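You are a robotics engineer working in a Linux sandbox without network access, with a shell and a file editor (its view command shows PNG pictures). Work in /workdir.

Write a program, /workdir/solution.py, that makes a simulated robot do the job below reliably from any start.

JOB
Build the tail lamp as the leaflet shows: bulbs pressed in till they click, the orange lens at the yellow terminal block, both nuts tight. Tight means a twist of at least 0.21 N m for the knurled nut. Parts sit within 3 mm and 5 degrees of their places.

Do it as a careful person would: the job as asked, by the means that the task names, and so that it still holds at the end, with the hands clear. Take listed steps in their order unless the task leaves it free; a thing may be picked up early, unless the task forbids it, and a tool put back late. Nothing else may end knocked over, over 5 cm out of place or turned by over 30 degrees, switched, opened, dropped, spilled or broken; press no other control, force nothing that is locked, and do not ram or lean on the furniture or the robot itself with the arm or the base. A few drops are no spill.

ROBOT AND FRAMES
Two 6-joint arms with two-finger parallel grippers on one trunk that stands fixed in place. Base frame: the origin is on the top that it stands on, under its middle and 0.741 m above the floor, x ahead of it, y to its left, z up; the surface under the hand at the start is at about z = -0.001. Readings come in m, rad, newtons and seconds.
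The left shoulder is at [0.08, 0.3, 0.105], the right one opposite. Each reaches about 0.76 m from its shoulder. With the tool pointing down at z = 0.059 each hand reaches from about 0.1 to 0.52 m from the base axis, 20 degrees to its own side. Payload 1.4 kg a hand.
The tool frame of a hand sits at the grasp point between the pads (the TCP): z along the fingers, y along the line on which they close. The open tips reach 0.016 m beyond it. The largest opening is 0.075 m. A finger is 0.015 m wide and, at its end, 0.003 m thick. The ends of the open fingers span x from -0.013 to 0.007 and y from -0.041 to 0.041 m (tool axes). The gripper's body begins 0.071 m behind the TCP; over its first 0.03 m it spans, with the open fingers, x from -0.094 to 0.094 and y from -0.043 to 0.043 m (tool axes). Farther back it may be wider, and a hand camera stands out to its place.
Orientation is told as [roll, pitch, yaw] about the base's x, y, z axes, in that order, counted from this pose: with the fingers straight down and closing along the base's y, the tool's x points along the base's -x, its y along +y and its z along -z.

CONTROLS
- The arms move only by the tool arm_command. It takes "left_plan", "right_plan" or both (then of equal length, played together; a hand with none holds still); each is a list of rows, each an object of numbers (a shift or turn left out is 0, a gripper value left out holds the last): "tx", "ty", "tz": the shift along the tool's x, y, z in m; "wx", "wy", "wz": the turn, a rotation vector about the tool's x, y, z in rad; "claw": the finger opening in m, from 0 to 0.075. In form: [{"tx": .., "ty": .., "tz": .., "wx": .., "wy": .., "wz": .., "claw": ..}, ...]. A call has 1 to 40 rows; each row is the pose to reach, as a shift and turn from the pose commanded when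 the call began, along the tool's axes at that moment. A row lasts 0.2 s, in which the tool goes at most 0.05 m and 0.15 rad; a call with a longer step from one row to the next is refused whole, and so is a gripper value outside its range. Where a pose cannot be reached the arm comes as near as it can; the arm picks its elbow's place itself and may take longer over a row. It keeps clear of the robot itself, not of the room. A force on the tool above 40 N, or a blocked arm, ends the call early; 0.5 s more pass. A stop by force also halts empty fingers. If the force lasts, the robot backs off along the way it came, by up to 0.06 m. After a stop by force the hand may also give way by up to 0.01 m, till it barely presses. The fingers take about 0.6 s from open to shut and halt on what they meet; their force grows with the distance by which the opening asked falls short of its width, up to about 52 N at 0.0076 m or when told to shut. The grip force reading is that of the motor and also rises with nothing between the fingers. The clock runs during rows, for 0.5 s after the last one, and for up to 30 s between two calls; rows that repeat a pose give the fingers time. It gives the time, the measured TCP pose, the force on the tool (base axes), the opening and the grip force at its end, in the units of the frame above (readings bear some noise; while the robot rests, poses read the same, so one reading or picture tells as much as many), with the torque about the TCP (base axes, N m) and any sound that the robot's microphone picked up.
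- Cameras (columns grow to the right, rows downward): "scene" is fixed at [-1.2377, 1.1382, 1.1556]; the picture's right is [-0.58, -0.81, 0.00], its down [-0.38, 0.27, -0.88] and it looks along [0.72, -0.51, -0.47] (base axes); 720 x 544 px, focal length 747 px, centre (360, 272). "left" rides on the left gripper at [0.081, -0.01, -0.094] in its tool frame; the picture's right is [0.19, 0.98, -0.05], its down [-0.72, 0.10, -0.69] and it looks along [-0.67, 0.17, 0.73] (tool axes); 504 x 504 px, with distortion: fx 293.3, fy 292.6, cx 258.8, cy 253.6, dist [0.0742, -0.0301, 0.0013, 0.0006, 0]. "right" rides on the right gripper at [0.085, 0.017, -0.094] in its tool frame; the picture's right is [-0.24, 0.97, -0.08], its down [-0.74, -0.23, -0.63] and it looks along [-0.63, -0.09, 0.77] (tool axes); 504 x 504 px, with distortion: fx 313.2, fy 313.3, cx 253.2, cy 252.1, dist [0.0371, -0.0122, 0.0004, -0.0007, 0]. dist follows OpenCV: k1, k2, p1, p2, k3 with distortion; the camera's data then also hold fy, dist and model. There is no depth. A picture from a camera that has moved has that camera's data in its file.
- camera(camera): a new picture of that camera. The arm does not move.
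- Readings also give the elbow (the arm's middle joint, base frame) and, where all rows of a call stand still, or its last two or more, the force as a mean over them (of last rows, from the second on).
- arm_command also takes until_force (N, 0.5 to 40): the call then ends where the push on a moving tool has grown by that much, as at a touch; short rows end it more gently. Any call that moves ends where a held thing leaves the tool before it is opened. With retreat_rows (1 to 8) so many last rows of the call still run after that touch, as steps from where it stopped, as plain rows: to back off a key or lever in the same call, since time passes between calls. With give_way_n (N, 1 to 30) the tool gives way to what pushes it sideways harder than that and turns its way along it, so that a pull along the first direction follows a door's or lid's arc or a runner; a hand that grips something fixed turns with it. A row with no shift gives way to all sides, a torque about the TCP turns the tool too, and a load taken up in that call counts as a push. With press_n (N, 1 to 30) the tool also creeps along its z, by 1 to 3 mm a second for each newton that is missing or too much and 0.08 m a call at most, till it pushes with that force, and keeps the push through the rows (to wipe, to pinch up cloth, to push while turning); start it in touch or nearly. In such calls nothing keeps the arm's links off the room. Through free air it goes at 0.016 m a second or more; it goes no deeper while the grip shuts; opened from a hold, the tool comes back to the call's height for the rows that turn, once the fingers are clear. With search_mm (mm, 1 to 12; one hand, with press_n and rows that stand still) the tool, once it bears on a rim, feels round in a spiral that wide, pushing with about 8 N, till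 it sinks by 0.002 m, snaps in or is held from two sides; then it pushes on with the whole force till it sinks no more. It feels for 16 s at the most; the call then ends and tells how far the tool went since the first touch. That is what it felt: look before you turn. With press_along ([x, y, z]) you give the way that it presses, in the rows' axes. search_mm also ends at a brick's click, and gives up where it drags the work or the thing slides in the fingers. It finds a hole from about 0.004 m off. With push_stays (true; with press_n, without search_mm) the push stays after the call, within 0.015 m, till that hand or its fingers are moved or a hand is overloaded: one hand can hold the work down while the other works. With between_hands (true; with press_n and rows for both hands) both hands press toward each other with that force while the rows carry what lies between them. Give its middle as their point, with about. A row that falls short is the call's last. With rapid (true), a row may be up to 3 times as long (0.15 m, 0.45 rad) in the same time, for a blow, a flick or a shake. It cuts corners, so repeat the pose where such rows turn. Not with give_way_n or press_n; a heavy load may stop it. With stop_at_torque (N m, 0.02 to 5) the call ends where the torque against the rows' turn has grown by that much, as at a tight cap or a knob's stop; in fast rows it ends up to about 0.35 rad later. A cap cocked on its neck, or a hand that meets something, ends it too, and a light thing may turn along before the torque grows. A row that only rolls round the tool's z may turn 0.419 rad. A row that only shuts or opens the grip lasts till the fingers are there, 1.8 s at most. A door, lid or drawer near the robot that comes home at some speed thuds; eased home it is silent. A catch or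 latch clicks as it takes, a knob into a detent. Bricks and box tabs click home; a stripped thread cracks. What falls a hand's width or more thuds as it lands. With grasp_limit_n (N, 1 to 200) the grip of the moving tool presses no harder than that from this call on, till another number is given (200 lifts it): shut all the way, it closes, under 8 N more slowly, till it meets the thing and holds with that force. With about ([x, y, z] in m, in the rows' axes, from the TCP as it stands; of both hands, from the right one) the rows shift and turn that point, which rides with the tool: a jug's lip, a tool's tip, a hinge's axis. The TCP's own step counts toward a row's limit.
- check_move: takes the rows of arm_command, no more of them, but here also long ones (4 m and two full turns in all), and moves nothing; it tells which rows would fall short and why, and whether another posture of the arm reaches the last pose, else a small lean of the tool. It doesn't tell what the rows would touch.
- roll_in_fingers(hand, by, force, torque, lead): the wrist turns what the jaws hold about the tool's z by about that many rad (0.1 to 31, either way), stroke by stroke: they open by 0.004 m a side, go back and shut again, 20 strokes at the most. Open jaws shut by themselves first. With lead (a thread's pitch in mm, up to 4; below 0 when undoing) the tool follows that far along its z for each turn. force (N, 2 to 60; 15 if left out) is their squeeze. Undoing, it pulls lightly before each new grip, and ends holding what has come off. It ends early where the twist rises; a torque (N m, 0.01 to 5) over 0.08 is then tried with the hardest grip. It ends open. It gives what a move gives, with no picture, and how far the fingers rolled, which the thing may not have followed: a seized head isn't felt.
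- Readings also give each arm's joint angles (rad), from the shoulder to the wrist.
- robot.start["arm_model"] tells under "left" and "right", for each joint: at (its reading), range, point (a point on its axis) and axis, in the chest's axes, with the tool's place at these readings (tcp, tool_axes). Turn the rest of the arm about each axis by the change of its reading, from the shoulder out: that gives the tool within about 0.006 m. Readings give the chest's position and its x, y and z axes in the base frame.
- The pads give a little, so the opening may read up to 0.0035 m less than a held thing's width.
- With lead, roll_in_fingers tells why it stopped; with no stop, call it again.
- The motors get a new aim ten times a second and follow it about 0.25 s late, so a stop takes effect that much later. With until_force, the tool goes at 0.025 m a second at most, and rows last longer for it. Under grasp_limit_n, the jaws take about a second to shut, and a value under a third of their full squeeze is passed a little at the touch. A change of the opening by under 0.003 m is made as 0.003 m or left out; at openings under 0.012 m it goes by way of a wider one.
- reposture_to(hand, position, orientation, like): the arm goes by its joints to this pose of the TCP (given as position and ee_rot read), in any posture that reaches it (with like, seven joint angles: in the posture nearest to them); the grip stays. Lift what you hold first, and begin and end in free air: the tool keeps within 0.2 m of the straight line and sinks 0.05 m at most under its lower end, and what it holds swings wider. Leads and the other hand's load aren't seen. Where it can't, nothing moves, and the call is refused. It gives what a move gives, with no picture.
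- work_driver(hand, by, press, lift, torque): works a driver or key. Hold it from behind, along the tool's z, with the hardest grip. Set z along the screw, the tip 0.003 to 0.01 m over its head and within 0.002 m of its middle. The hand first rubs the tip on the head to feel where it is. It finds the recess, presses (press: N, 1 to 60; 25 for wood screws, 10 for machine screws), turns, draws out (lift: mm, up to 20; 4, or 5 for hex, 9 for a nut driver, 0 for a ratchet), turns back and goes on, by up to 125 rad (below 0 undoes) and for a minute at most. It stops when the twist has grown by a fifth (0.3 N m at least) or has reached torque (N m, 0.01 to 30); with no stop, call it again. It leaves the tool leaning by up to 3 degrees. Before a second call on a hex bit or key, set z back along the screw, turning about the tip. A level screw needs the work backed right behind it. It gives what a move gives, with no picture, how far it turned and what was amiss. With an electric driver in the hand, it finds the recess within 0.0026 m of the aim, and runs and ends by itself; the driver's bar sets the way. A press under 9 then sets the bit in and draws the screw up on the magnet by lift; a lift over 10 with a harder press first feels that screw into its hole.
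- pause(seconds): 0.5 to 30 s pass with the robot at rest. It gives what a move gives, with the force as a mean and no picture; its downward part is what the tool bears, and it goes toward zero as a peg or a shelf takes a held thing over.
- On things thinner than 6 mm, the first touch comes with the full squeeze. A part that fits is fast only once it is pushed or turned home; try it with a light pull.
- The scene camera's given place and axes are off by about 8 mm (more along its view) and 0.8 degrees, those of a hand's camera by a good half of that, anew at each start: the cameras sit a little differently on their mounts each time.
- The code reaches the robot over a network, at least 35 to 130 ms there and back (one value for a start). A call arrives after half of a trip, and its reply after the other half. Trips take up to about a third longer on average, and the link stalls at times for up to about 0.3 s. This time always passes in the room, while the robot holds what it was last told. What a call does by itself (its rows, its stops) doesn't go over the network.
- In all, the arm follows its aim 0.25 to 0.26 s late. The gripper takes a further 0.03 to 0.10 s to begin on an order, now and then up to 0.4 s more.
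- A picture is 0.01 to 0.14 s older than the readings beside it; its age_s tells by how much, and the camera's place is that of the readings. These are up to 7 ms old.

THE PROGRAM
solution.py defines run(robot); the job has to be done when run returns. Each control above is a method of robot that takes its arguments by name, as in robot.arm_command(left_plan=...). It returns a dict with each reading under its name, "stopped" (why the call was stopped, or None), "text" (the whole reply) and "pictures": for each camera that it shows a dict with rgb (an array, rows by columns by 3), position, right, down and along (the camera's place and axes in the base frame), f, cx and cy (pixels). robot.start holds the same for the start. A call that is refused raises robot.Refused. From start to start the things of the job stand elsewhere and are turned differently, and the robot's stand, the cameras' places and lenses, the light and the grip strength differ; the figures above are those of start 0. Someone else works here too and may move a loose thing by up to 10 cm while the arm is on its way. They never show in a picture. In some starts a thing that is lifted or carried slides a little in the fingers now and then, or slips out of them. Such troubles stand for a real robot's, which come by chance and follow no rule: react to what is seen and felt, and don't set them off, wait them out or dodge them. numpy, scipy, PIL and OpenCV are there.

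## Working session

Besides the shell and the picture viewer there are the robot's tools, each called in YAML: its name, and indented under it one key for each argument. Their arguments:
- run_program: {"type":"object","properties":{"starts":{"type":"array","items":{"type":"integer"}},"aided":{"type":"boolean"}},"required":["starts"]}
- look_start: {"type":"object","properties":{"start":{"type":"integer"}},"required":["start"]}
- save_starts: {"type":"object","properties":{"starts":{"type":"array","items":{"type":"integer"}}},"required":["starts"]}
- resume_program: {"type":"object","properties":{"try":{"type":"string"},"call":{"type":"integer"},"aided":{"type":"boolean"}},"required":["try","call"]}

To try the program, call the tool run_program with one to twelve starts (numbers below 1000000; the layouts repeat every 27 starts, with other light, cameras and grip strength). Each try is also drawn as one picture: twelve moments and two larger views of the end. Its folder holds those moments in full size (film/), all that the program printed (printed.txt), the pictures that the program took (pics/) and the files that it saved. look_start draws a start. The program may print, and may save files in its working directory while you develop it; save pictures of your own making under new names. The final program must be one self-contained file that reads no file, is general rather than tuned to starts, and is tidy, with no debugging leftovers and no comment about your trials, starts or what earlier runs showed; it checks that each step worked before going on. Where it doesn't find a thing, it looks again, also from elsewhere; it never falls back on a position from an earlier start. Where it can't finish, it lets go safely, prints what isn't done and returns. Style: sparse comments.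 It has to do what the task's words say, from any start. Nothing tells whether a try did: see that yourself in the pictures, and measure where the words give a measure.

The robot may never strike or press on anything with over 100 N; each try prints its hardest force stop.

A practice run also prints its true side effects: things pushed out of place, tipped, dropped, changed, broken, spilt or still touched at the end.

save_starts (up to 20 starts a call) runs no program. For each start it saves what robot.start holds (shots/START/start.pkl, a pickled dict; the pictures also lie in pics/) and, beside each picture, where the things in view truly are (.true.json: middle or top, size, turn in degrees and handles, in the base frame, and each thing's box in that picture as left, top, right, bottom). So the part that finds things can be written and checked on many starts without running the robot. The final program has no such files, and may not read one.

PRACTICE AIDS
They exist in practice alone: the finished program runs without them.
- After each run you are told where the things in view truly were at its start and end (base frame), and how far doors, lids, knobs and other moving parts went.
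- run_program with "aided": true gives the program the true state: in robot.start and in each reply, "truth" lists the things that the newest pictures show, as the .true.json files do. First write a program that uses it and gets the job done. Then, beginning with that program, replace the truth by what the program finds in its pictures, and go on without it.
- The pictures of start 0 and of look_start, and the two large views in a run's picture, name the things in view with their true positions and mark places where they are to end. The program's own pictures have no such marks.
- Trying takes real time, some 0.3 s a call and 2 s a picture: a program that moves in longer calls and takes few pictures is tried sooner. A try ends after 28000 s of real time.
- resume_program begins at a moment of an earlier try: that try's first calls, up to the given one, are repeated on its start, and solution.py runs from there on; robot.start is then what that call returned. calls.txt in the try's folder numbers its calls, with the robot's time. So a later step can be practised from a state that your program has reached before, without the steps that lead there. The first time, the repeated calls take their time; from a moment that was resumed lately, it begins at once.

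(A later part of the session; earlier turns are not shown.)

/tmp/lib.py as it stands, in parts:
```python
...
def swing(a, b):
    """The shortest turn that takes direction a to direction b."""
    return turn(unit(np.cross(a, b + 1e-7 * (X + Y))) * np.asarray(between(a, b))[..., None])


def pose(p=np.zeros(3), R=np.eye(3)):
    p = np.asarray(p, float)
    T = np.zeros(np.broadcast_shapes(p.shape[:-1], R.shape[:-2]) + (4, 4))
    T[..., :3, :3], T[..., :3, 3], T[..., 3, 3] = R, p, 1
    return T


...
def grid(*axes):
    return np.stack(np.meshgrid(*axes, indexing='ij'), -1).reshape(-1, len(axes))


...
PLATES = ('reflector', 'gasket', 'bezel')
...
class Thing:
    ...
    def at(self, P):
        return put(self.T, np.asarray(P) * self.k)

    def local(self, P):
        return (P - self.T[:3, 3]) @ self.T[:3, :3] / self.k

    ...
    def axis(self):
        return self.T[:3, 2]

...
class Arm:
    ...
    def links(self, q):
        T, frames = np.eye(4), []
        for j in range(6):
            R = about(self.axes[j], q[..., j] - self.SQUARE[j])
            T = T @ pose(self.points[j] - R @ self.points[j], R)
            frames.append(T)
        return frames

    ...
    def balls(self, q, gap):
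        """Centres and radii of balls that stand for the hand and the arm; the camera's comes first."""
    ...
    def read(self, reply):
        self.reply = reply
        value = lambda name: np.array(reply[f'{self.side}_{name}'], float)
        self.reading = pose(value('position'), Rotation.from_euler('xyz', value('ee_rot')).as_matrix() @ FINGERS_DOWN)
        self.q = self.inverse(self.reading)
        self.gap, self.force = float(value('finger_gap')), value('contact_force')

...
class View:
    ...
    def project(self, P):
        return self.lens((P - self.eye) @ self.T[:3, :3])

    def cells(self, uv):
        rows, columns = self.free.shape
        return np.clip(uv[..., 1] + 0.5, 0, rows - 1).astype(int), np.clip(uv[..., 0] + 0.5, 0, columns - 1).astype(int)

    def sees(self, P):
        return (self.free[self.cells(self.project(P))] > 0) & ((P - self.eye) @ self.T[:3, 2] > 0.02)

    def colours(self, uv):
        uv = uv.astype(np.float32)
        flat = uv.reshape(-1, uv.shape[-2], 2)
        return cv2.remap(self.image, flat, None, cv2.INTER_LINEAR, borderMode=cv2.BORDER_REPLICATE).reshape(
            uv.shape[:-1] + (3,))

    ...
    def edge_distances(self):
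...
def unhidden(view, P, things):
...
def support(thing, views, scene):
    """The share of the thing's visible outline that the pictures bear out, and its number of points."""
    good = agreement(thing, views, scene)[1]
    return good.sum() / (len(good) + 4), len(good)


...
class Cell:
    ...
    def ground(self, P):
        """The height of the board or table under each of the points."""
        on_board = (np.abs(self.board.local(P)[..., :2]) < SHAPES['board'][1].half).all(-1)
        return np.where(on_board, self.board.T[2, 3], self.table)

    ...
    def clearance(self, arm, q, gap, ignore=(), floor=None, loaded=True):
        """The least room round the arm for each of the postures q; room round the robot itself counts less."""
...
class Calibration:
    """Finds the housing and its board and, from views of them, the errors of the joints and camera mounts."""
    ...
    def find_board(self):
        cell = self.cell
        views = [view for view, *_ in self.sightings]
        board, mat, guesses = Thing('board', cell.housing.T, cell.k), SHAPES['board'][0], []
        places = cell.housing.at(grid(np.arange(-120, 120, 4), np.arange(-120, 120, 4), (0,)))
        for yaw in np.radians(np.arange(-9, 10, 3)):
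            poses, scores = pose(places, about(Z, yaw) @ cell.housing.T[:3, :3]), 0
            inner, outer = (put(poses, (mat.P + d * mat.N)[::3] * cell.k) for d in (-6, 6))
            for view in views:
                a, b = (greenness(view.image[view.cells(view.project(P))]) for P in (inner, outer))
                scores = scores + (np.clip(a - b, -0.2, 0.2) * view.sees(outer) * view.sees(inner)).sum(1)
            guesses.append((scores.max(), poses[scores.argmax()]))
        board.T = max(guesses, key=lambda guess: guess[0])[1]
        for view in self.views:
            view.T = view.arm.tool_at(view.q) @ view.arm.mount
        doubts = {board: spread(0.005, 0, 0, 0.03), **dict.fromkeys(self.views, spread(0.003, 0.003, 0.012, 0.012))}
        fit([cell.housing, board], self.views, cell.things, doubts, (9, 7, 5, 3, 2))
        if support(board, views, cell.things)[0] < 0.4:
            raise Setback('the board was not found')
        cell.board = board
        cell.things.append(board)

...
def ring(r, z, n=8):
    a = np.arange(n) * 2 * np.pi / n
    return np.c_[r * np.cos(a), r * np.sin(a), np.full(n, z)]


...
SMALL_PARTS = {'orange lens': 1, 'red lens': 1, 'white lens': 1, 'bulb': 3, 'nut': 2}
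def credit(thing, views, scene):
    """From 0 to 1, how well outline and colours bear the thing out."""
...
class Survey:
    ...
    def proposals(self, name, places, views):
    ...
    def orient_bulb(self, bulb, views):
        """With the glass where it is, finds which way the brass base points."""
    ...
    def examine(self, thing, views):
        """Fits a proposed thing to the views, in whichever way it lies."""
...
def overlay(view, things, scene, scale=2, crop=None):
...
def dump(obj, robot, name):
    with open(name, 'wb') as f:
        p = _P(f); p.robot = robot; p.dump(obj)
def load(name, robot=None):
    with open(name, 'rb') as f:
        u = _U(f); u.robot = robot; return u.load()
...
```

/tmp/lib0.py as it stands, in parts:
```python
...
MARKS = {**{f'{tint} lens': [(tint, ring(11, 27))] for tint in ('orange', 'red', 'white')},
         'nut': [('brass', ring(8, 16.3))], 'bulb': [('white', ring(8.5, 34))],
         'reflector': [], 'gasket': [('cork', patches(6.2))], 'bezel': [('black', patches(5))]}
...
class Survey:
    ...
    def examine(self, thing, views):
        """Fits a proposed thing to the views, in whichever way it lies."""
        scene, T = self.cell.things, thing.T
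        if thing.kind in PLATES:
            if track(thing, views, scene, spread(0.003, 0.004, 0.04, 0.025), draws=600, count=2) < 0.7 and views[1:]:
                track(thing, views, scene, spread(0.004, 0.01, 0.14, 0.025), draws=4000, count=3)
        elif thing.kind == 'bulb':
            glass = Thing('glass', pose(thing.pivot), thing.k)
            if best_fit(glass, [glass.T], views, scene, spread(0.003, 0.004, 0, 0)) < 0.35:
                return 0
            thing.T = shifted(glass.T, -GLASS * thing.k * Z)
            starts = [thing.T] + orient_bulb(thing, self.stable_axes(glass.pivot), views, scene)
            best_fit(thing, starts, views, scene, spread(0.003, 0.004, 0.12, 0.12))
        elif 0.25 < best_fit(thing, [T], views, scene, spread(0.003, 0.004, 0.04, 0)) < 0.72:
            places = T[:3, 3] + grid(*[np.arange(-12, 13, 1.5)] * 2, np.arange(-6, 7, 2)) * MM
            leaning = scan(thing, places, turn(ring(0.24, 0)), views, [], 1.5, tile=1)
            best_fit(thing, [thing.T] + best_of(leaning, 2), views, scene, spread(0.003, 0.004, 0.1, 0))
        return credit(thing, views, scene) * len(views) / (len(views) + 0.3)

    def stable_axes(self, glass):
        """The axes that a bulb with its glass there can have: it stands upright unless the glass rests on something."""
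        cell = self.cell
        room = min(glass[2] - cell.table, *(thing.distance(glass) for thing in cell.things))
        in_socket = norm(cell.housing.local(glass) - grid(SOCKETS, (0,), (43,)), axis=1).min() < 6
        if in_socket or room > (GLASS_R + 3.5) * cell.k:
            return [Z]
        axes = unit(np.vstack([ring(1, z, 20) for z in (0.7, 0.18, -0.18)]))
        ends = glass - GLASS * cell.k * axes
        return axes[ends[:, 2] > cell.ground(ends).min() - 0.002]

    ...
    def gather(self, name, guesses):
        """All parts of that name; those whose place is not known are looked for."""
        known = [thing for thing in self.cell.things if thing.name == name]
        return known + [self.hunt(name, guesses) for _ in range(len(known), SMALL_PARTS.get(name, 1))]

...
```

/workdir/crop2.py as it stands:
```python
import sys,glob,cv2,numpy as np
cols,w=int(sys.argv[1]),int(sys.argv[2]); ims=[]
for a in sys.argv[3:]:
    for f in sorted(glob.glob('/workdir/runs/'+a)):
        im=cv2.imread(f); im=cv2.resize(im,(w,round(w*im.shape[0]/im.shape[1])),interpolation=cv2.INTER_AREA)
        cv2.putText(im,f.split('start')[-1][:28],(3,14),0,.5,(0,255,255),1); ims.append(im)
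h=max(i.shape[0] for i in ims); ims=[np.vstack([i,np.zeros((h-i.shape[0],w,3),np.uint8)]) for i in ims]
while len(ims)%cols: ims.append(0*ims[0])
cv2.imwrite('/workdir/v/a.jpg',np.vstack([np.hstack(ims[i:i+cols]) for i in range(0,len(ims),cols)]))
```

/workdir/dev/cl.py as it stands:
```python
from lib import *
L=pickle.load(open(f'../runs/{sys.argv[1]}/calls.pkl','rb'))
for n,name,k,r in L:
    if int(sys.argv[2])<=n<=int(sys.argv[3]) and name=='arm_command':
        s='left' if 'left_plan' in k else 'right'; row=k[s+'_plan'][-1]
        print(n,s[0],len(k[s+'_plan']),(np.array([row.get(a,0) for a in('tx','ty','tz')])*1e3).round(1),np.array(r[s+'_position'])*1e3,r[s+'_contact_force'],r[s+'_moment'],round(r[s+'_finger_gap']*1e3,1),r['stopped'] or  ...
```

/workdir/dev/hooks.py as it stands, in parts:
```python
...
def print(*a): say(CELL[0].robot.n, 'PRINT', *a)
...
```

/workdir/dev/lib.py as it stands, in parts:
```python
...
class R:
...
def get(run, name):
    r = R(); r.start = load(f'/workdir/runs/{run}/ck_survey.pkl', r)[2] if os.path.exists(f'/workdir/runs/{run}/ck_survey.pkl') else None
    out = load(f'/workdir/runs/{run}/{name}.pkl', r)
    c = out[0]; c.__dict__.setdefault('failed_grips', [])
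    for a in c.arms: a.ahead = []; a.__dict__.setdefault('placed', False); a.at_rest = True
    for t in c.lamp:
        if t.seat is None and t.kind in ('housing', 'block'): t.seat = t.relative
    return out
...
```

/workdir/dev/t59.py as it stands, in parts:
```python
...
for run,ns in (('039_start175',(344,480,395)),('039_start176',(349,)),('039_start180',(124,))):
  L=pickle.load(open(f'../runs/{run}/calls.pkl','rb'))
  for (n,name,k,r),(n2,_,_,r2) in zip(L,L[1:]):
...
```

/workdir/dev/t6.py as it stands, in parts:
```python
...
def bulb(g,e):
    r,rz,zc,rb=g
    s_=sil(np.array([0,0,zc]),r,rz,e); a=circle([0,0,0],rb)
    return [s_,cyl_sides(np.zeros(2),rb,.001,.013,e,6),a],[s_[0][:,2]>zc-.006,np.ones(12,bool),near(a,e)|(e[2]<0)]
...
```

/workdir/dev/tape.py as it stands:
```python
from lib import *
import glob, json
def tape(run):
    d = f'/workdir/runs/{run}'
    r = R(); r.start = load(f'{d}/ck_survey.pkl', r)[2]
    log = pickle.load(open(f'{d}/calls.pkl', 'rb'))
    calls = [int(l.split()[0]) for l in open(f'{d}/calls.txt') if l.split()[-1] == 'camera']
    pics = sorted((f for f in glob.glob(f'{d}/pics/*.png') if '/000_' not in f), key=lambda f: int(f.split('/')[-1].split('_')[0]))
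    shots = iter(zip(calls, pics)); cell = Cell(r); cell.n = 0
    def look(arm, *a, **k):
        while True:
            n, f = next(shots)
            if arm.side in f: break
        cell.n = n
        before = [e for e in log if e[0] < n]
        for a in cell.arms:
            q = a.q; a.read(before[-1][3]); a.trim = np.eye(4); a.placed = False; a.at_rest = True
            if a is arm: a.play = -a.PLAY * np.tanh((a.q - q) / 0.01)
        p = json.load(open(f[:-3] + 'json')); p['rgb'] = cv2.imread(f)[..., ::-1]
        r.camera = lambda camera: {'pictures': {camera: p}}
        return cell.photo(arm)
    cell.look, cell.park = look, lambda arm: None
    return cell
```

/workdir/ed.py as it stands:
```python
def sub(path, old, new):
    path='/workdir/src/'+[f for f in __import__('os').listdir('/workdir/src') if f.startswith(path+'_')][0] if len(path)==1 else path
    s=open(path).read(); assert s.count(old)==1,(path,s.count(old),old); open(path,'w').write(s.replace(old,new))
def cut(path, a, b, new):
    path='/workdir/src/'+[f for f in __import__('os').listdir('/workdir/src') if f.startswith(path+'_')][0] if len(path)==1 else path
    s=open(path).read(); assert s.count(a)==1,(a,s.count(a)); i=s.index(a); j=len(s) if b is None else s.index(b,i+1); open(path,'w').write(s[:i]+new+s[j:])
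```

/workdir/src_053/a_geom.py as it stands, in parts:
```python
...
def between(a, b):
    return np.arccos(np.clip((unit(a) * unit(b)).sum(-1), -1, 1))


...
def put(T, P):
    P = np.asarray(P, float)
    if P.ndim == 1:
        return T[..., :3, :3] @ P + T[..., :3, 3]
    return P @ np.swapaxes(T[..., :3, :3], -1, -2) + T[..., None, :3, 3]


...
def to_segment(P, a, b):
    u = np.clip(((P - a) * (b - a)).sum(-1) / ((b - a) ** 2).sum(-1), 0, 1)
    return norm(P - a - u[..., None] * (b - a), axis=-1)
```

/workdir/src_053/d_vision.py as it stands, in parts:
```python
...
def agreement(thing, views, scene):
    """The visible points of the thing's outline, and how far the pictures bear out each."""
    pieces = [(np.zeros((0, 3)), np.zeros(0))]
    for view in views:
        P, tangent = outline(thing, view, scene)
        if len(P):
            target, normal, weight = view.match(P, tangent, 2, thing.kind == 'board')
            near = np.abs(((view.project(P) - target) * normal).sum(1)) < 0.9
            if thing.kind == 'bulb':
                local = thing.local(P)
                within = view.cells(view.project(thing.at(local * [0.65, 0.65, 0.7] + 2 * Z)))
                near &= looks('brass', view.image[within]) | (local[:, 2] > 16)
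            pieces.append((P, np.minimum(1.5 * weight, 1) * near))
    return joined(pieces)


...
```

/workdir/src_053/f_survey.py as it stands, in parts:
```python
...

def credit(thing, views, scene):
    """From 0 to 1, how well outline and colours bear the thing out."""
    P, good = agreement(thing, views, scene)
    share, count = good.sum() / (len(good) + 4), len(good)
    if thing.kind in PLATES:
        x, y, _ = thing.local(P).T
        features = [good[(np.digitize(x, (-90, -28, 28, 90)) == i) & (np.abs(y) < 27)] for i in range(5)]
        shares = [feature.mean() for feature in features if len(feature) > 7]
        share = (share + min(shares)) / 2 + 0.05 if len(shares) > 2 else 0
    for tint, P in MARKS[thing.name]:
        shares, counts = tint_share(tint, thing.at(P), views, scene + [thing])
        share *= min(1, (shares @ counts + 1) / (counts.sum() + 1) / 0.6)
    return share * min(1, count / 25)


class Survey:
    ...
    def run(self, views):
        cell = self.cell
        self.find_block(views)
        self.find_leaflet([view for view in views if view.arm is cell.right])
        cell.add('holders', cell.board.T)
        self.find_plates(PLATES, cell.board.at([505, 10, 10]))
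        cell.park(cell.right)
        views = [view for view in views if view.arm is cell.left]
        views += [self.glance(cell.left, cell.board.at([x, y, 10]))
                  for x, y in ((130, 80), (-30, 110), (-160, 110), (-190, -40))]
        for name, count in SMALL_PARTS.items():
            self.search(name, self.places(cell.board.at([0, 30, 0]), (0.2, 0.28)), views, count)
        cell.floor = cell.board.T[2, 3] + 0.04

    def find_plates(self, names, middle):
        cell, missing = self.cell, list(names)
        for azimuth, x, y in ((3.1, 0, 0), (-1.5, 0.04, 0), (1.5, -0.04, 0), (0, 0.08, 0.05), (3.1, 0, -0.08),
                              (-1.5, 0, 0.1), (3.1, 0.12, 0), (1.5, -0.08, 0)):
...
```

```bash
cd /workdir; python3 - <<'E'
from ed import *
sub('e', "grid(np.arange(-120, 120, 4), np.arange(-120, 120, 4), (0,))", "grid(np.arange(-130, -10, 4), np.arange(0, 120, 4), (0,))")
E
cd dev; cat > t74.py <<'E'
from lib import *
import glob
def rough(t, views, scene):
    vals = []
    for v in views:
        P = t.pivot + np.vstack([ring(r, 0, n) for r, n in ((2, 4), (4, 8), (6, 12), (8, 16))]) * t.k @ swing(Z, v.eye - t.pivot).T
        P = P[v.sees(P) & unhidden(v, P, [o for o in scene if o is not t])]
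        vals += list(v.edge_distances()[(slice(None), *v.cells(v.project(P)))].min(0) < 12)
    return np.mean(vals) if vals else np.nan
real = []
for f in sorted(glob.glob('/workdir/runs/05[34]*/d*_verify.pkl') + glob.glob('/workdir/runs/05[34]*/d*_grasp.pkl')):
    c, views, t, T = load(f, R())
    if t.kind == 'bulb' and '236' not in f: real.append(rough(t, views, c.things))
print(np.nanpercentile(real, [50, 80, 90, 95, 98, 100]), len(real))
for f in sorted(glob.glob('/workdir/runs/0[45]*/d*_hunt.pkl')):
    c, views, nm, places, r = load(f, R())
    if nm == 'bulb' and r: print(f[14:-9], r[0].pivot * 1e3, f'{credit(r[0], views, c.things):.2f} {rough(r[0], views, c.things):.2f}')
E
python3 t74.py
```

```text
[0.35 0.45 0.49 0.53 0.57 0.6 ] 135
041_start185/d0271 [438.26 352.1   17.81] 0.88 0.01
041_start186/d0227 [391.43 443.    31.1 ] 0.72 0.12
041_start193/d0192 [309.3  441.46  14.58] 0.90 0.16
045_start188/d0263 [414.76 265.51  12.89] 0.88 0.05
045_start188/d0278 [414.69 265.3   13.07] 0.78 0.05
045_start188/d0293 [414.67 265.36  12.93] 0.83 0.09
045_start190/d0192 [234.37 329.43   7.85] 0.68 0.44
045_start190/d0207 [249.23 328.77  32.11] 0.89 0.31
045_start190/d0327 [308.15 330.38  31.31] 0.90 0.05
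045_start205/d0346 [219.54 144.74  41.81] 0.65 0.25
045_start205/d0378 [219.57 144.53  41.62] 0.68 0.31
045_start205/d0403 [201.45 147.71  42.07] 0.68 0.06
045_start205/d0427 [204.2  147.19  40.79] 0.69 0.29
045_start205/d0452 [206.41 145.49  41.07] 0.65 0.16
045_start205/d0478 [193.7  206.45  45.  ] 0.67 0.04
045_start205/d0502 [194.81 148.97  42.33] 0.80 0.16
045_start205/d0526 [195.29 148.76  42.59] 0.70 0.11
045_start205/d0549 [190.91 149.56  42.36] 0.69 0.12
052_start199/d0477 [341.54 248.18  13.29] 0.80 0.38
052_start199/d0524 [240.48 146.56  35.13] 0.69 0.64
052_start199/d0543 [230.77  99.35  33.87] 0.70 0.79
052_start199/d0594 [243.92 198.26  39.82] 0.71 0.09
054_start234/d0251 [170.54 400.02  17.79] 0.83 0.17
054_start236/d0289 [249.78 183.66  46.67] 0.65 0.76
054_start236/d0626 [217.82 359.94  11.35] 0.70 0.85
054_start236/d0673 [306.77 354.33  12.5 ] 0.64 0.15
054_start236/d0704 [240.39  81.39  46.79] 0.64 0.71
054_start236/d0732 [243.01  74.06  50.49] 0.62 0.65
054_start236/d0752 [245.14  71.73  49.27] 0.62 0.76
054_start236/d0789 [238.    80.75  45.83] 0.67 0.80
054_start236/d0808 [242.13  80.53  46.58] 0.74 0.74
054_start236/d0826 [245.01  72.23  47.69] 0.68 0.74
054_start238/d0284 [232.62 395.59  20.61] 0.91 0.10
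054_start238/d0308 [232.47 395.7   20.78] 0.93 0.05
054_start238/d0333 [232.68 395.58  20.06] 0.89 0.19
054_start238/d0356 [232.5  395.65  20.4 ] 0.90 0.11
054_start239/d0294 [451.68 376.16  33.01] 0.79 0.29
054_start240/d0187 [371.43 414.22  16.34] 0.84 0.11
```

```bash
cd /workdir/dev; cat > t74.py <<'E'
from lib import *
import glob
def rough(t, views, scene):
    vals = []
    for v in views:
        P = t.pivot + np.vstack([ring(r, 0, 2 * r) for r in (2, 4, 6, 8)]) * t.k @ swing(Z, v.eye - t.pivot).T
        P = P[v.sees(P) & unhidden(v, P, [o for o in scene if o is not t])]
        if not len(P): continue
        g = v.colours(v.project(P)[:, None] + np.vstack([0 * Z, ring(1.5, 0, 4)])[:, :2]).mean(-1)
        vals += list(np.abs(g[:, 0] - g[:, 1:].mean(1)) / np.sqrt(g.mean(1) + 8))
    return np.mean(vals) if vals else np.nan
real = []
for f in sorted(glob.glob('/workdir/runs/0[45]*/d*_verify.pkl') + glob.glob('/workdir/runs/05[34]*/d*_grasp.pkl')):
    c, views, t, T = load(f, R())
    if t.kind == 'bulb' and '236' not in f: real.append(rough(t, views, c.things))
print(np.nanpercentile(real, [50, 80, 90, 95, 98, 100]), len(real))
for f in sorted(glob.glob('/workdir/runs/0[45]*/d*_hunt.pkl')):
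    c, views, nm, places, r = load(f, R())
    if nm == 'bulb' and r: print(f[23:-9], f'{rough(r[0], views, c.things):.2f}', end='; ')
E
python3 t74.py
```

```text
[0.07 0.09 0.1  0.12 0.14 0.24] 183
185/d0271 0.05; 186/d0227 0.04; 193/d0192 0.11; 188/d0263 0.06; 188/d0278 0.07; 188/d0293 0.07; 190/d0192 0.14; 190/d0207 0.10; 190/d0327 0.07; 205/d0346 0.06; 205/d0378 0.07; 205/d0403 0.05; 205/d0427 0.06; 205/d0452 0.06; 205/d0478 0.03; 205/d0502 0.07; 205/d0526 0.06; 205/d0549 0.05; 199/d0477 0.25; 199/d0524 0.47; 199/d0543 0.55; 199/d0594 0.04; 234/d0251 0.05; 236/d0289 0.52; 236/d0626 0.83; 236/d0673 0.03; 236/d0704 0.63; 236/d0732 0.39; 236/d0752 0.46; 236/d0789 0.48; 236/d0808 0.47; 236/d0826 0.52; 238/d0284 0.08; 238/d0308 0.05; 238/d0333 0.10; 238/d0356 0.06; 239/d0294 0.06; 240/d0187 0.07; 
```

```bash
cd /workdir; python3 - <<'E'
from ed import *
sub('f', '''def credit(thing, views, scene):
''', '''def roughness(bulb, views, scene):
    """How much fine detail the pictures show where the bulb's plain glass should be."""
    disc, detail = np.vstack([ring(r, 0, 2 * r) for r in (2, 4, 6, 8)]) * bulb.k, [0]
    for view in views:
        P = bulb.pivot + disc @ swing(Z, view.eye - bulb.pivot).T
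        grey = view.colours(view.project(P)[:, None] + np.vstack([0 * Z, ring(1.5, 0, 4)])[:, :2]).mean(-1)
        grey = grey[view.sees(P) & unhidden(view, P, [other for other in scene if other is not bulb])]
        detail += list(np.abs(grey[:, 0] - grey[:, 1:].mean(1)) / np.sqrt(grey[:, 0] + 8))
    return np.mean(detail)


def credit(thing, views, scene):
''')
sub('f', '''    for tint, P in MARKS[thing.name]:
''', '''    if thing.kind == 'bulb':
        share *= np.clip(1.3 - 1.6 * roughness(thing, views, scene), 0, 1)
    for tint, P in MARKS[thing.name]:
''')
E
grep -v "CHECKP" runs/054_start238/log.txt | sed 's/ sup .*grip/ grip/; s/ H \[.*//' | cut -c1-170 | awk '/^2[56][0-9] STEP/{p=1} p{print; n++} n>62{exit}'; python3 crop2.py 3 560 '054_start238/o02[6-9]*grasp*'  '054_start238/o03[0-6]*grasp*' '054_start240/o01[67]*grasp*'
```

```text
(no output)
```

View /workdir/v/a.jpg

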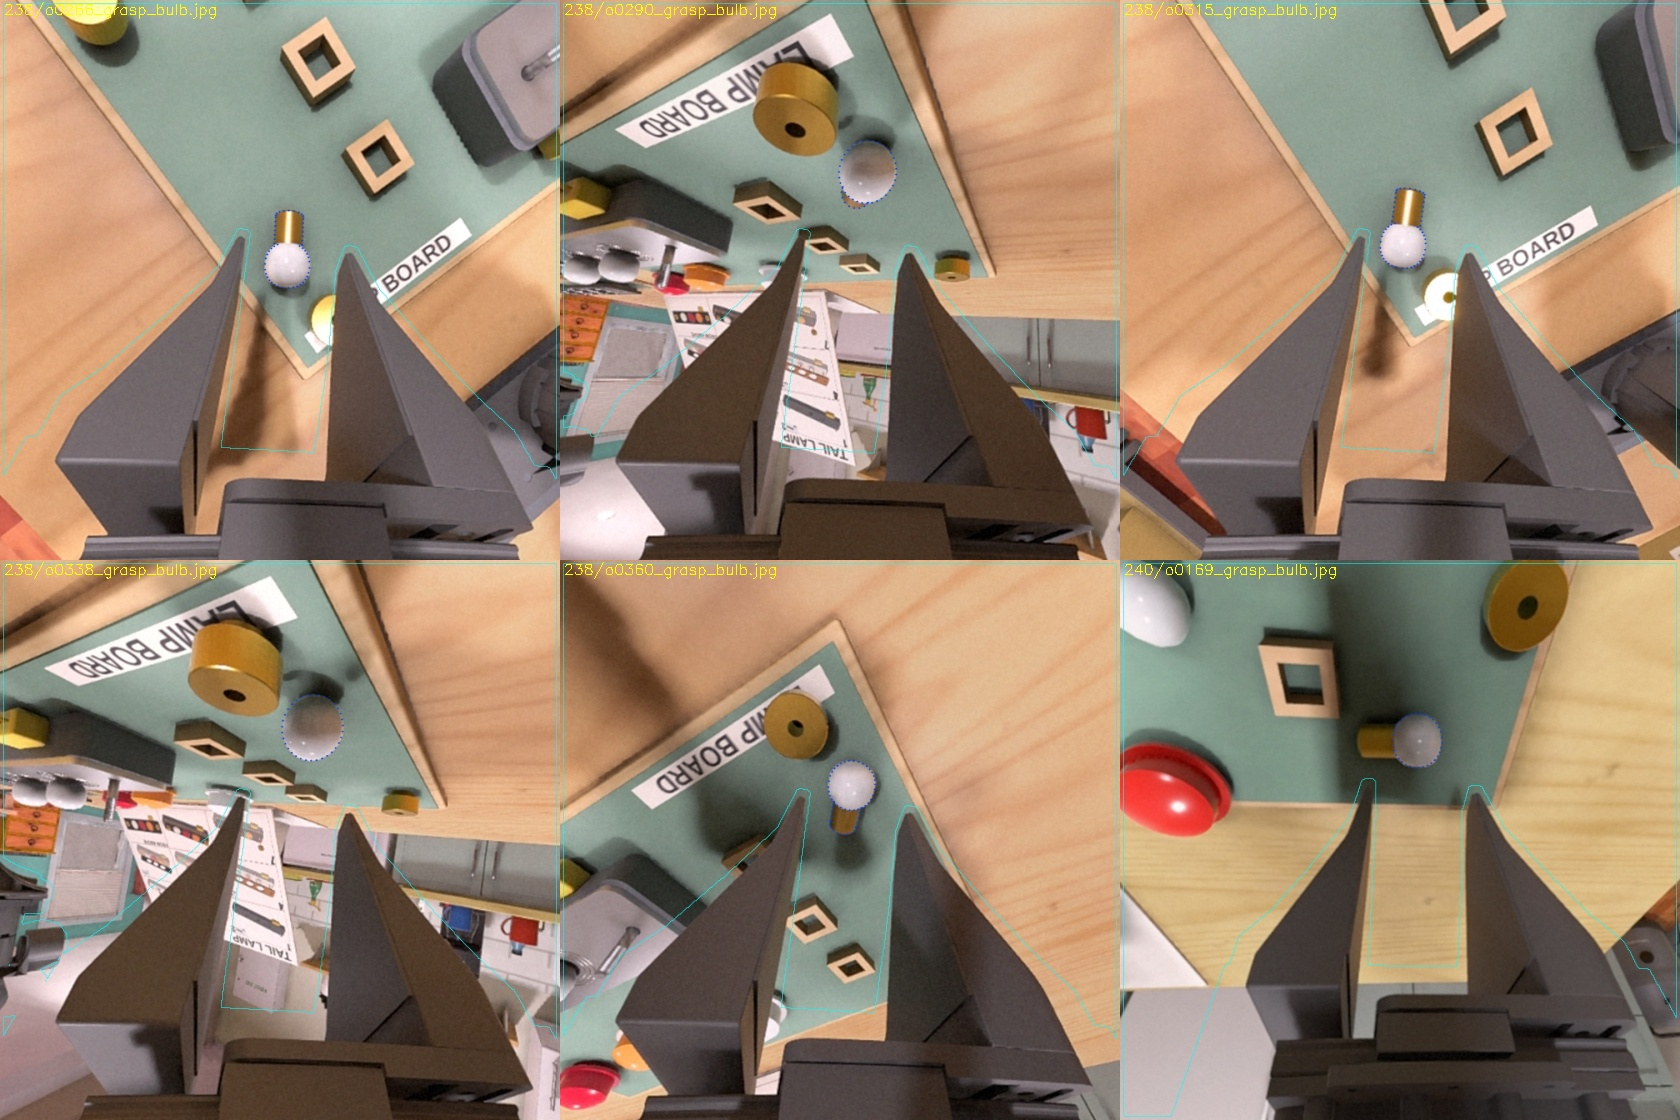

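```bash
cd /workdir/dev; cat > t75.py <<'E'
from tape import *
class Done(Exception): pass
_search = Survey.search
def search(self, name, places, views, wanted=1, guesses=()):
    if name in PLATES: return _search(self, name, places, views, wanted, guesses)
    c = self.cell; del c.look, c.park; dump((c, views), c.robot, f'/tmp/sur/{run}.pkl'); raise Done
Survey.search = search
os.makedirs('/tmp/sur', exist_ok=True)
for run in sys.argv[1:]:
    try:
        cell = tape(run); cal = Calibration(cell); cal.run(); Survey(cell).run([v for v, *_ in cal.sightings])
    except Done: print(run[9:], len(cell.things), end='; ', flush=True)
    except Exception as e: print(run, repr(e))
E
R=$(cd ../runs; ls -d 04[15]_* 05[34]_*); (python3 t75.py $(echo "$R" | sed -n '1~2p') & python3 t75.py $(echo "$R" | sed -n '2~2p'); wait)
cat > t76.py <<'E'
from lib import *
import glob
SEEN = []
_ex = Survey.examine
def ex(self, t, views):
    r = _ex(self, t, views); SEEN.append((r, t, len(views))); return r
Survey.examine = ex
for f in sys.argv[1:]:
    cell, views = load(f, R()); s = Survey(cell); line = f[-7:-4]
    for name, count in SMALL_PARTS.items():
        SEEN.clear(); r = s.search(name, s.places(cell.board.at([0, 30, 0]), (0.2, 0.28)), views, count)
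        rest = [m for m, t, n in SEEN if all(norm(t.pivot - x.pivot) > 0.015 for x in r)]
        line += f' | {name[:1]} ' + ' '.join(f'{m:.2f}/{n}' + (f'({t.axis[2]:.1f},{cell.board.local(t.pivot)[2]:.0f})' if name == 'bulb' else '') for m, t, n in SEEN if t in r) + f' x{max(rest + [0]):.2f}' + ' MISSING' * (len(r) < count)
    print(line, flush=True)
E
```

```text
185 8; 184 8; 193 8; 186 8; 196 8; 194 8; 198 8; 201 8; 187 8; 188 8; 190 8; 189 8; 199 8; 191 8; 204 8; 205 8; 215 8; 219 8; 222 8; 224 8; 227 8; 229 8; 232 8; 230 8; 234 8; 233 8; 236 8; 235 8; 238 8; 237 8; 240 8; 239 8; 
```

```bash
cd /workdir/dev; R=$(ls /tmp/sur/*); (python3 t76.py $(echo "$R" | sed -n '1~2p') & python3 t76.py $(echo "$R" | sed -n '2~2p'); wait) | sort | sed 's/0\././g'
```

```text
184 | o .82/6 x.18 | r .76/6 x.00 | w .77/6 x.41 | b .72/6(1.0,28) .72/6(.3,12) .78/6(1.0,28) x.53 | n .74/5 x.42 MISSING
185 | o .78/6 x.19 | r .76/6 x.20 | w .78/6 x.22 | b .73/6(.1,13) .70/6(1.0,28) .71/6(1.0,28) x.46 | n .84/6 .80/6 x.22
186 | o .84/6 x.15 | r .83/6 x.00 | w .77/6 x.29 | b .74/6(-.1,13) .83/6(.2,13) x.47 MISSING | n .83/6 .78/3 x.21
187 | o .82/6 x.21 | r .82/6 x.00 | w .84/6 x.31 | b .89/6(.2,13) .88/6(1.0,28) .83/6(1.0,28) x.52 | n .89/6 .85/5 x.23
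188 | o .82/6 x.08 | r .76/5 x.00 | w .82/6 x.34 | b .79/6(1.0,28) .79/6(.2,13) .68/6(1.0,28) x.51 | n .83/6 .86/6 x.10
189 | o .81/6 x.14 | r .83/6 x.00 | w .82/6 x.32 | b .84/6(1.0,28) .84/4(.2,13) .85/6(1.0,27) x.47 | n .78/5 .78/4 x.39
190 | o .74/6 x.30 | r .75/6 x.00 | w .76/6 x.31 | b .66/6(1.0,28) .69/6(1.0,27) .75/6(.2,13) x.57 | n .81/6 .79/6 x.22
191 | o .83/6 x.19 | r .80/6 x.23 | w .80/6 x.28 | b .84/6(.2,13) .68/6(1.0,28) .85/6(.6,12) x.44 | n .74/6 .79/6 x.32
193 | o .78/6 x.41 | r .80/6 x.17 | w .80/6 x.27 | b .86/6(.2,13) .79/6(.2,13) .77/6(1.0,28) x.25 | n .85/6 .87/5 x.25
194 | o .76/6 x.22 | r .74/6 x.00 | w .78/6 x.21 | b .70/6(.2,5) .74/6(1.0,28) .65/6(.2,13) x.52 | n .86/6 .71/6 x.37
196 | o .79/6 x.15 | r .76/6 x.00 | w .83/6 x.25 | b .81/6(.2,13) .81/6(1.0,28) .84/6(1.0,28) x.37 | n .86/6 .78/4 x.28
198 | o .84/6 x.14 | r .83/6 x.00 | w .81/6 x.24 | b .75/6(.3,12) .86/6(1.0,27) x.53 MISSING | n .86/6 .84/3 x.46
199 | o .82/6 x.17 | r .80/6 x.00 | w .82/6 x.20 | b .84/6(.2,13) .85/6(1.0,28) .81/5(.2,5) x.43 | n .86/6 .88/6 x.34
201 | o .76/6 x.34 | r .77/6 x.00 | w .79/6 x.30 | b .77/6(.2,13) .64/2(1.0,28) x.50 MISSING | n .77/2 .66/1 x.21
204 | o .83/6 x.30 | r .83/6 x.00 | w .83/6 x.26 | b .82/6(1.0,28) .78/5(.2,5) .82/6(.2,12) x.52 | n .80/5 .84/5 x.31
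205 | o .83/6 x.31 | r .81/6 x.00 | w .81/6 x.28 | b .86/6(.2,13) .84/6(.2,13) .76/6(1.0,28) x.54 | n .86/6 .87/6 x.31
215 | o .82/6 x.21 | r .75/6 x.00 | w .82/6 x.26 | b .83/6(.2,13) .77/6(1.0,28) .68/6(1.0,28) x.54 | n .85/6 .80/5 x.29
219 | o .80/6 x.13 | r .81/6 x.00 | w .83/6 x.26 | b .84/6(.2,13) .72/6(1.0,27) .79/6(.2,13) x.52 | n .87/6 .83/6 x.42
222 | o .84/6 x.10 | r .83/6 x.00 | w .84/6 x.34 | b .86/6(.2,13) .79/6(1.0,28) .81/6(.2,13) x.44 | n .82/6 .89/6 x.23
224 | o .86/6 x.31 | r .80/6 x.00 | w .82/6 x.33 | b .83/6(1.0,28) .83/6(.2,12) .84/6(1.0,28) x.54 | n .84/6 .87/6 x.34
227 | o .79/6 x.12 | r .75/6 x.00 | w .77/6 x.31 | b .78/5(.2,13) .78/6(.2,13) .77/6(.3,13) x.47 | n .86/6 .82/6 x.14
229 | o .80/6 x.15 | r .77/6 x.00 | w .81/6 x.27 | b .83/6(.2,13) .82/6(.2,13) .78/6(.2,12) x.49 | n .88/6 .83/6 x.25
230 | o .83/6 x.24 | r .82/6 x.00 | w .82/6 x.38 | b .82/6(.2,13) .77/6(1.0,28) .87/6(.2,13) x.57 | n .82/6 .87/6 x.48
232 | o .80/6 x.18 | r .82/6 x.19 | w .81/6 x.22 | b .85/6(.2,12) .84/6(.2,12) .76/6(1.0,27) x.50 | n .85/6 .83/6 x.11
233 | o .78/6 x.20 | r .82/6 x.00 | w .83/6 x.36 | b .86/6(.2,13) .85/6(.2,13) .73/6(1.0,28) x.51 | n .89/6 .87/5 x.30
234 | o .73/6 x.19 | r .75/6 x.24 | w .76/6 x.22 | b .67/6(1.0,27) .61/6(.3,13) .72/5(.2,13) x.46 | n .80/4 .77/5 x.37
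235 | o .74/6 x.08 | r .74/6 x.00 | w .77/6 x.23 | b .73/6(1.0,28) .71/6(.2,13) .69/6(1.0,27) x.50 | n .83/6 .84/6 x.25
236 | o .82/6 x.24 | r .80/6 x.00 | w .75/6 x.35 | b .73/6(1.0,28) .74/6(1.0,28) .70/4(.2,14) x.42 | n .87/6 .81/4 x.35
237 | o .82/6 x.27 | r .69/6 x.17 | w .77/6 x.23 | b .82/6(.2,13) .71/6(1.0,28) .82/6(.6,13) x.47 | n .84/5 .79/4 x.29
238 | o .82/6 x.32 | r .79/6 x.00 | w .78/6 x.37 | b .83/6(.2,13) .85/6(1.0,28) .72/6(1.0,28) x.53 | n .83/5 x.44 MISSING
239 | o .80/6 x.20 | r .83/6 x.20 | w .83/6 x.26 | b .75/6(.1,12) .79/6(1.0,28) .79/6(1.0,28) x.51 | n .83/4 .86/6 x.35
240 | o .76/6 x.23 | r .79/6 x.00 | w .80/6 x.21 | b .70/6(.3,12) .74/6(1.0,13) .78/6(.2,13) x.48 | n .81/6 .78/4 x.41
```

```bash
cd /workdir; python3 - <<'E'
from ed import *
sub('f', "starts = [thing.T] + orient_bulb(thing, self.stable_axes", "starts = orient_bulb(thing, self.stable_axes")
sub('f', "return axes[ends[:, 2] > cell.ground(ends).min() - 0.002]", "return axes[ends[:, 2] > np.minimum(cell.ground(ends) + 0.002, glass[2])]")
E
cd dev; cat > t77.py <<'E'
from lib import *
rows = []
for run, name, P in (('041_start186', 'bulb', None), ('041_start198', 'bulb', None), ('041_start201', 'bulb', None), ('041_start184', 'nut', [.203, .392, .015]), ('054_start238', 'nut', [.203, .392, .015])):
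    cell, views = load(f'/tmp/sur/{run}.pkl', R()); s = Survey(cell)
    r = s.search(name, s.places(cell.board.at([0, 30, 0]), (0.2, 0.28)), views, 3)
    live = get(run, 'ck_survey')[0]
    if P is None:
        ts = [Thing(name, cell.housing.T @ inv(live.housing.T) @ t.T, cell.k) for t in live.things if t.name == name]
        t = max(ts, key=lambda t: min(norm(t.pivot - x.pivot) for x in r))
    else: t = Thing(name, pose(np.r_[P[:2], cell.board.T[2, 3] + .002]), cell.k)
    near = sorted((v for v in views if v.sees(t.T[:3, 3])), key=lambda v: norm(v.eye - t.T[:3, 3]))[:6]
    props = s.proposals(name, s.places(cell.board.at([0, 30, 0]), (0.2, 0.28)), views)
    p0 = t.pivot
    m = s.examine(t, near)
    print(run, cell.board.local(t.pivot), len(near), m, roughness(t, near, cell.things), support(t, near, cell.things), 'prop', min(norm((T[:3, 3] - p0)[:2]) for T in props))
    ims = [overlay(v, [t], cell.things, 3, (t.pivot, 220)) for v in near]
    rows.append(np.hstack(ims + [0 * ims[0]] * (6 - len(ims))))
cv2.imwrite('../v/a.jpg', np.vstack(rows))
E
python3 t77.py
```

```text
041_start186 [-157.62   79.61   12.77] 6 0.7652647511942404 0.14691913365953185 (np.float64(0.8035279887539524), 282) prop 0.0009235083952393078
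041_start198 [-60.09 149.9    4.36] 6 0.5276496270410796 0.3866770930171975 (np.float64(0.8131785821463408), 313) prop 0.0029150438482810188
041_start201 [-67.15   0.78  13.02] 6 0.5043115564963869 0.09360078392353868 (np.float64(0.5295271343212063), 295) prop 0.0011575709031441852
041_start184 [-177.37 -103.68   10.46] 3 0.41625851721821017 0.3646441295152253 (np.float64(0.8585331917625584), 142) prop 0.0029129879336623325
054_start238 [-177.35 -103.79    9.78] 2 0.4439511653718091 0.4245776019219372 (np.float64(0.8679245283018868), 102) prop 0.0030739291873625864
```

View /workdir/v/a.jpg

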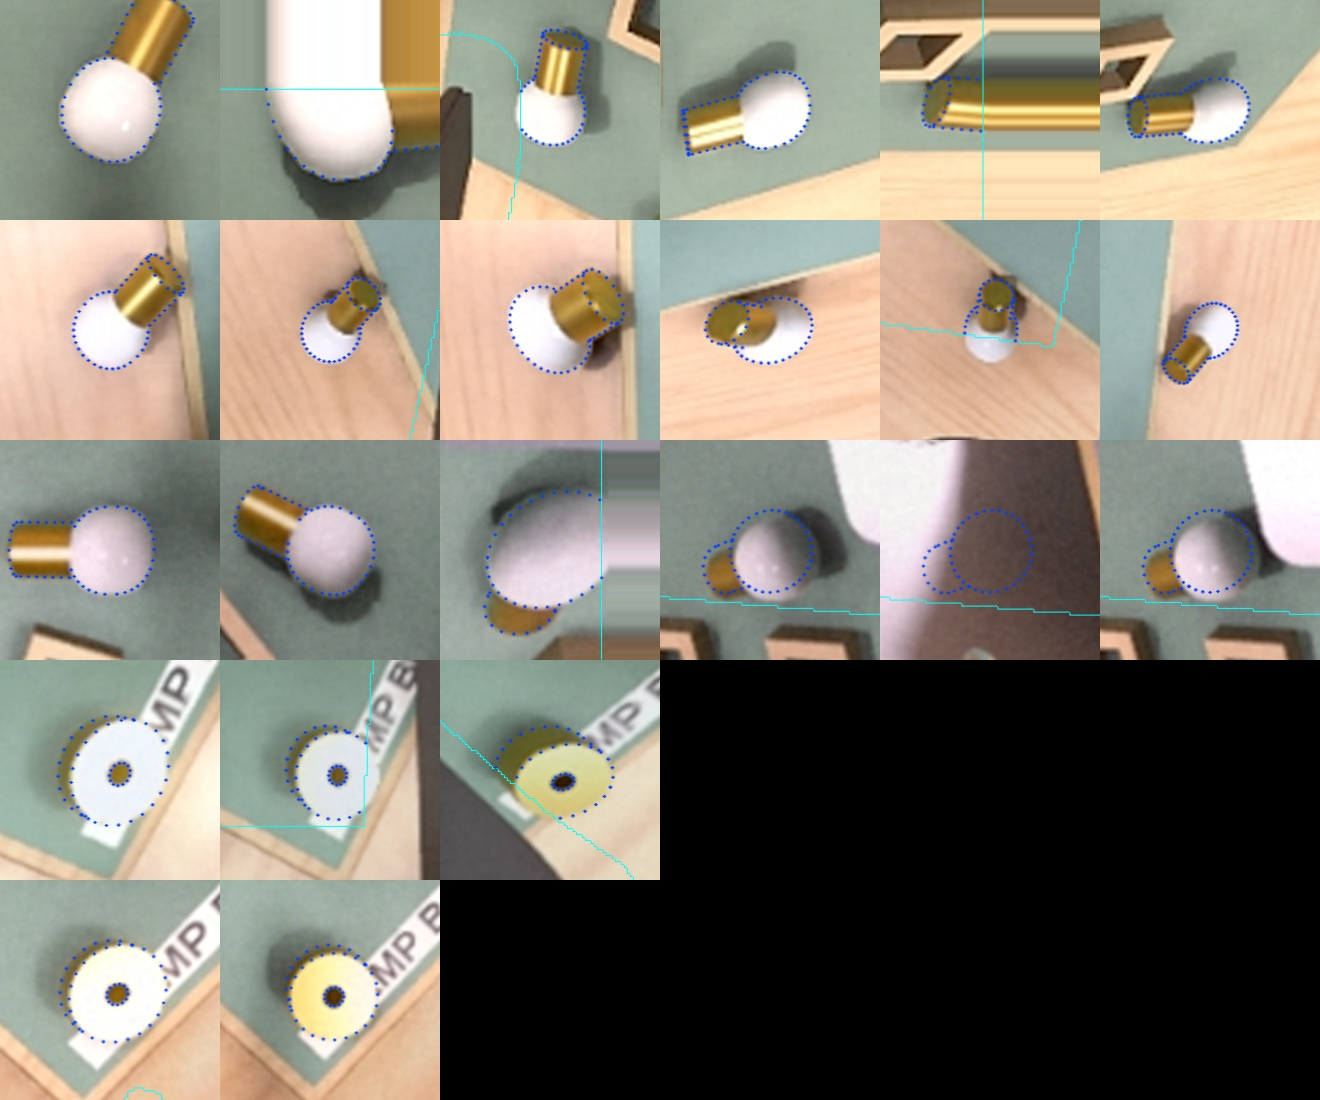

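```bash
cd /workdir; python3 - <<'E'
from ed import *
sub('f', """    for view in views:
        P = bulb.pivot + disc""", """    for view in (view for view in views if between(bulb.axis, view.eye - bulb.pivot) < 1.75):
        P = bulb.pivot + disc""")
sub('f', """        cell.floor = cell.board.T[2, 3] + 0.04
""", """        cell.floor = cell.board.T[2, 3] + 0.04
        for name in MARKS:
            with suppress(Setback):
                self.gather(name, [])
""")
E
head -20 src/a_geom.py; grep -v "CHECKP" runs/054_start240/log.txt | sed 's/ sup .*grip/ grip/; s/ H \[.*//' | cut -c1-260 | awk '/STEP bezel/{p=1} p{print; n++} n>40{exit}'
```

```text
"""Builds the tail lamp: reflector, bulbs, gasket, lenses, bezel, nuts.

The arms first calibrate themselves against the housing. From then on every part is located by
fitting its outline to the hand cameras' pictures: where it lies, in the hand, and in its seat.
"""
import itertools

import cv2
import numpy as np
from numpy.linalg import inv, norm
from scipy.linalg import block_diag
from scipy.optimize import least_squares
from scipy.spatial.transform import Rotation

cv2.setNumThreads(1)
RNG = np.random.default_rng(0)
MM = 0.001
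X, Y, Z = np.eye(3)
FINGERS_DOWN = np.diag([-1.0, 1.0, -1.0])

618 STEP bezel 0 cpu 71
620 GRASP right bezel [ 466.98 -241.97   17.73] [-0.01 -0.    1.  ] cost 7.2 tilt -24.0 gap 73
  track grasp bezel 0.80 credit 0.81 [ 0.33 -0.17  1.8  -2.17  6.28 -1.53]
627   settle right 0.9 -> 0.9 in 0 [ 0.82 -1.12  0.4 ]
631   settle right 1.8 -> 0.8 in 3 [0.36 0.36 0.79]
634 LIFT bezel 15.8 [0.5, -0.2, -3.0] [-0.03, 0.0, -0.03]
643 arm_command {'stopped': "stopped in row 16 (left hand): the arm was blocked (arm near the robot's body); the commanded pose is now the measured one", 'stops so far': 1, 'stopped in row 16 (left hand)': "the arm was blocked (arm near the robot's body); the 
643 PRINT Setback: the left arm was stopped on its way.
644 arm_command {'stops so far': 1}
645 arm_command {'stops so far': 1}
646 arm_command {'stops so far': 1}
647 arm_command {'stops so far': 1}
648 arm_command {'stops so far': 1}
649 arm_command {'stops so far': 1}
649 LIFT bezel 12.0 [-2.9, -4.4, -4.4] [-0.02, -0.06, -0.02]
649 PRINT Setback: the bezel was stuck where it lay.
649 STEP bezel 0 cpu 73
651 arm_command {'stops so far': 1}
653 arm_command {'stops so far': 1}
654 pause {'stops so far': 1}
655 pause {'stops so far': 1}
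658 arm_command {'stops so far': 1}
659 pause {'stops so far': 1}
660 SEARCH bezel [array([188.11, 139.29,   8.38])] [0.7  0.41 0.34] cpu 81
662 arm_command {'stops so far': 1}
663 arm_command {'stops so far': 1}
664 arm_command {'stops so far': 1}
665 arm_command {'stops so far': 1}
666 arm_command {'stops so far': 1}
666 PRINT Setback: the bezel had fallen against the housing.
667 arm_command {'stops so far': 1}
668 arm_command {'stops so far': 1}
669 arm_command {'stops so far': 1}
669 STEP bezel 0 cpu 82
671 arm_command {'stops so far': 1}
672 pause {'stops so far': 1}
675 arm_command {'stops so far': 1}
676 pause {'stops so far': 1}
677 SEARCH bezel [array([182.97, 138.82,   8.08])] [0.7  0.69 0.34] cpu 90
679 arm_command {'stops so far': 1}
679 GRASP right bezel [182.97 138.82   8.08] [-0.18 -0.03  0.98] cost 7.2 tilt -24.0 gap 66
```

```bash
cd /workdir; sed -i 's/^import itertools$/import itertools\nfrom contextlib import suppress/' src/a_geom.py; cd dev; python3 cl.py 054_start240 636 652; cat > t78.py <<'E'
from lib import *
run = '054_start240'
c = get(run, 'ck_618')[0]
log = {e[0]: e for e in pickle.load(open(f'../runs/{run}/calls.pkl', 'rb'))}
print(log[643][3]['text'][:900])
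for n in (640, 641, 642, 643):
    if n not in log: continue
    for a in c.arms: a.read(log[n][3])
    print(n, c.left.q, c.right.q, log[n][3]['left_elbow'], log[n][3]['right_elbow'])
a = c.left
C, r = a.balls(a.q, a.gap); D, s = c.right.balls(c.right.q, c.right.gap)
ap = norm(C[:, None] - D, axis=-1) - r[:, None] - s; i, j = np.unravel_index(ap.argmin(), ap.shape); print('arms', ap.min(), i, j, len(r), C[i], D[j])
m = to_segment(C, 0 * Z, Z) - r; print('mast', m.min(), m.argmin(), C[m.argmin()])
print(c.clearance(a, a.q[None], a.gap), len(log[643][2]['left_plan']))
up = put(a.links(a.q)[1], a.points[1:3]); o = to_segment(C, up[0], up[1]) - r; print('own', o[r < .04].min(), 'foot', (to_segment(C, a.base, a.base + .1 * Z) - r)[r < .04].min())
E
python3 t78.py; grep -l "blocked" ../runs/*/log.txt; ls ../runs/054_start240/film
```

```text
638 r 23 [-369.1  193.7  156.9] [262.8 117.6 112.8] [-1.0, -4.8, -2.0] [-0.09, 0.08, 0.06] 56.9  
643 l 16 [ 196.1 -154.2   10.5] [205.9 260.  123.4] [-0.1, -0.5, -1.3] [0.03, 0.0, 0.01] 74.9 stopped in row 16 (left hand): the arm was blocked (arm near the robot's body); the commanded pose is now the measured one 
644 r 1 [ 4.1  1.3 -2.1] [260.8 110.9 108.1] [2.3, 3.3, 0.1] [-0.08, 0.04, 0.0] 56.9  
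645 r 6 [  4.2  -0.1 -12.6] [259.6 102.  120.1] [-2.9, -4.4, -4.4] [-0.02, -0.06, -0.02] 56.9  
646 r 7 [ 1.7  3.9 11.4] [257.7 102.  101.4] [4.4, 6.5, 1.7] [-0.15, 0.0, -0.01] 56.9  
647 r 2 [14.5 -0.   9.2] [256.1  97.9  99.8] [2.5, 6.0, 1.8] [0.03, 0.0, -0.01] 56.9  
648 r 2 [0. 0. 0.] [257.2  98.   99. ] [0.6, 1.7, 0.3] [-0.01, -0.03, -0.01] 67.1  
649 r 6 [ -2.3   3.1 -22.9] [255.1  92.9 125.3] [-2.4, -3.1, -3.3] [0.01, -0.03, -0.02] 67.1  
651 r 18 [ 340.3  -37.6 -102.7] [ 301.  -260.4  135.6] [4.0, 0.4, 2.2] [0.02, 0.0, 0.04] 67.1  
time_s: 786.8
left_position: [0.2059, 0.26, 0.1234]
left_ee_rot: [-0.78, 0.548, 1.26]
left_contact_force: [-0.1, -0.5, -1.3]
left_moment: [0.03, 0.0, 0.01]
left_finger_gap: 0.0749
left_grip_force: 0.1
left_joint angles: [-0.949, -0.553, 0.0, 2.588, 1.328, 0.67, 0.435]
left_elbow: [-0.0092, 0.2038, 0.3301]
right_position: [0.2626, 0.1154, 0.1127]
right_ee_rot: [0.106, -0.341, 1.55]
right_contact_force: [0.1, 0.3, -1.0]
right_moment: [0.01, 0.01, -0.02]
right_finger_gap: 0.0569
right_grip_force: 30.6
right_joint angles: [1.07, 0.707, 0.0, 0.909, 1.271, 1.321, -0.466]
right_elbow: [0.152, -0.1322, 0.306]
left joints allow a turn about the tool's z of: [0.873, -0.175]
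chest position: [-0.0, 0.0001, 0.105]
chest axes: [[1.0, 0.0, 0.0], [0.0, 1.0, 0.0], [0.0, 0.0, 1.0]]
stops so far: 1
stopped in row 16 (left hand): the arm was blocked (arm near the robot's body); the commanded pose is now the
643 [-0.95 -0.55  2.59  1.33  0.67  0.44] [ 1.07  0.71  0.91  1.27  1.32 -0.47] [-0.0092, 0.2038, 0.3301] [0.152, -0.1322, 0.306]
arms 0.06922599411456662 0 26 81 [0.15 0.24 0.25] [0.2  0.19 0.2 ]
mast 0.16164435249501888 72 [0.   0.2  0.33]
[0.01] 16
own 0.06616397992439316 foot 0.07590013822883057
../runs/054_start240/log.txt
00_0s.png
01_58s.png
02_99s.png
03_161s.png
04_267s.png
05_412s.png
06_569s.png
07_781s.png
08_964s.png
09_1197s.png
10_1401s.png
11_1641s.png
```

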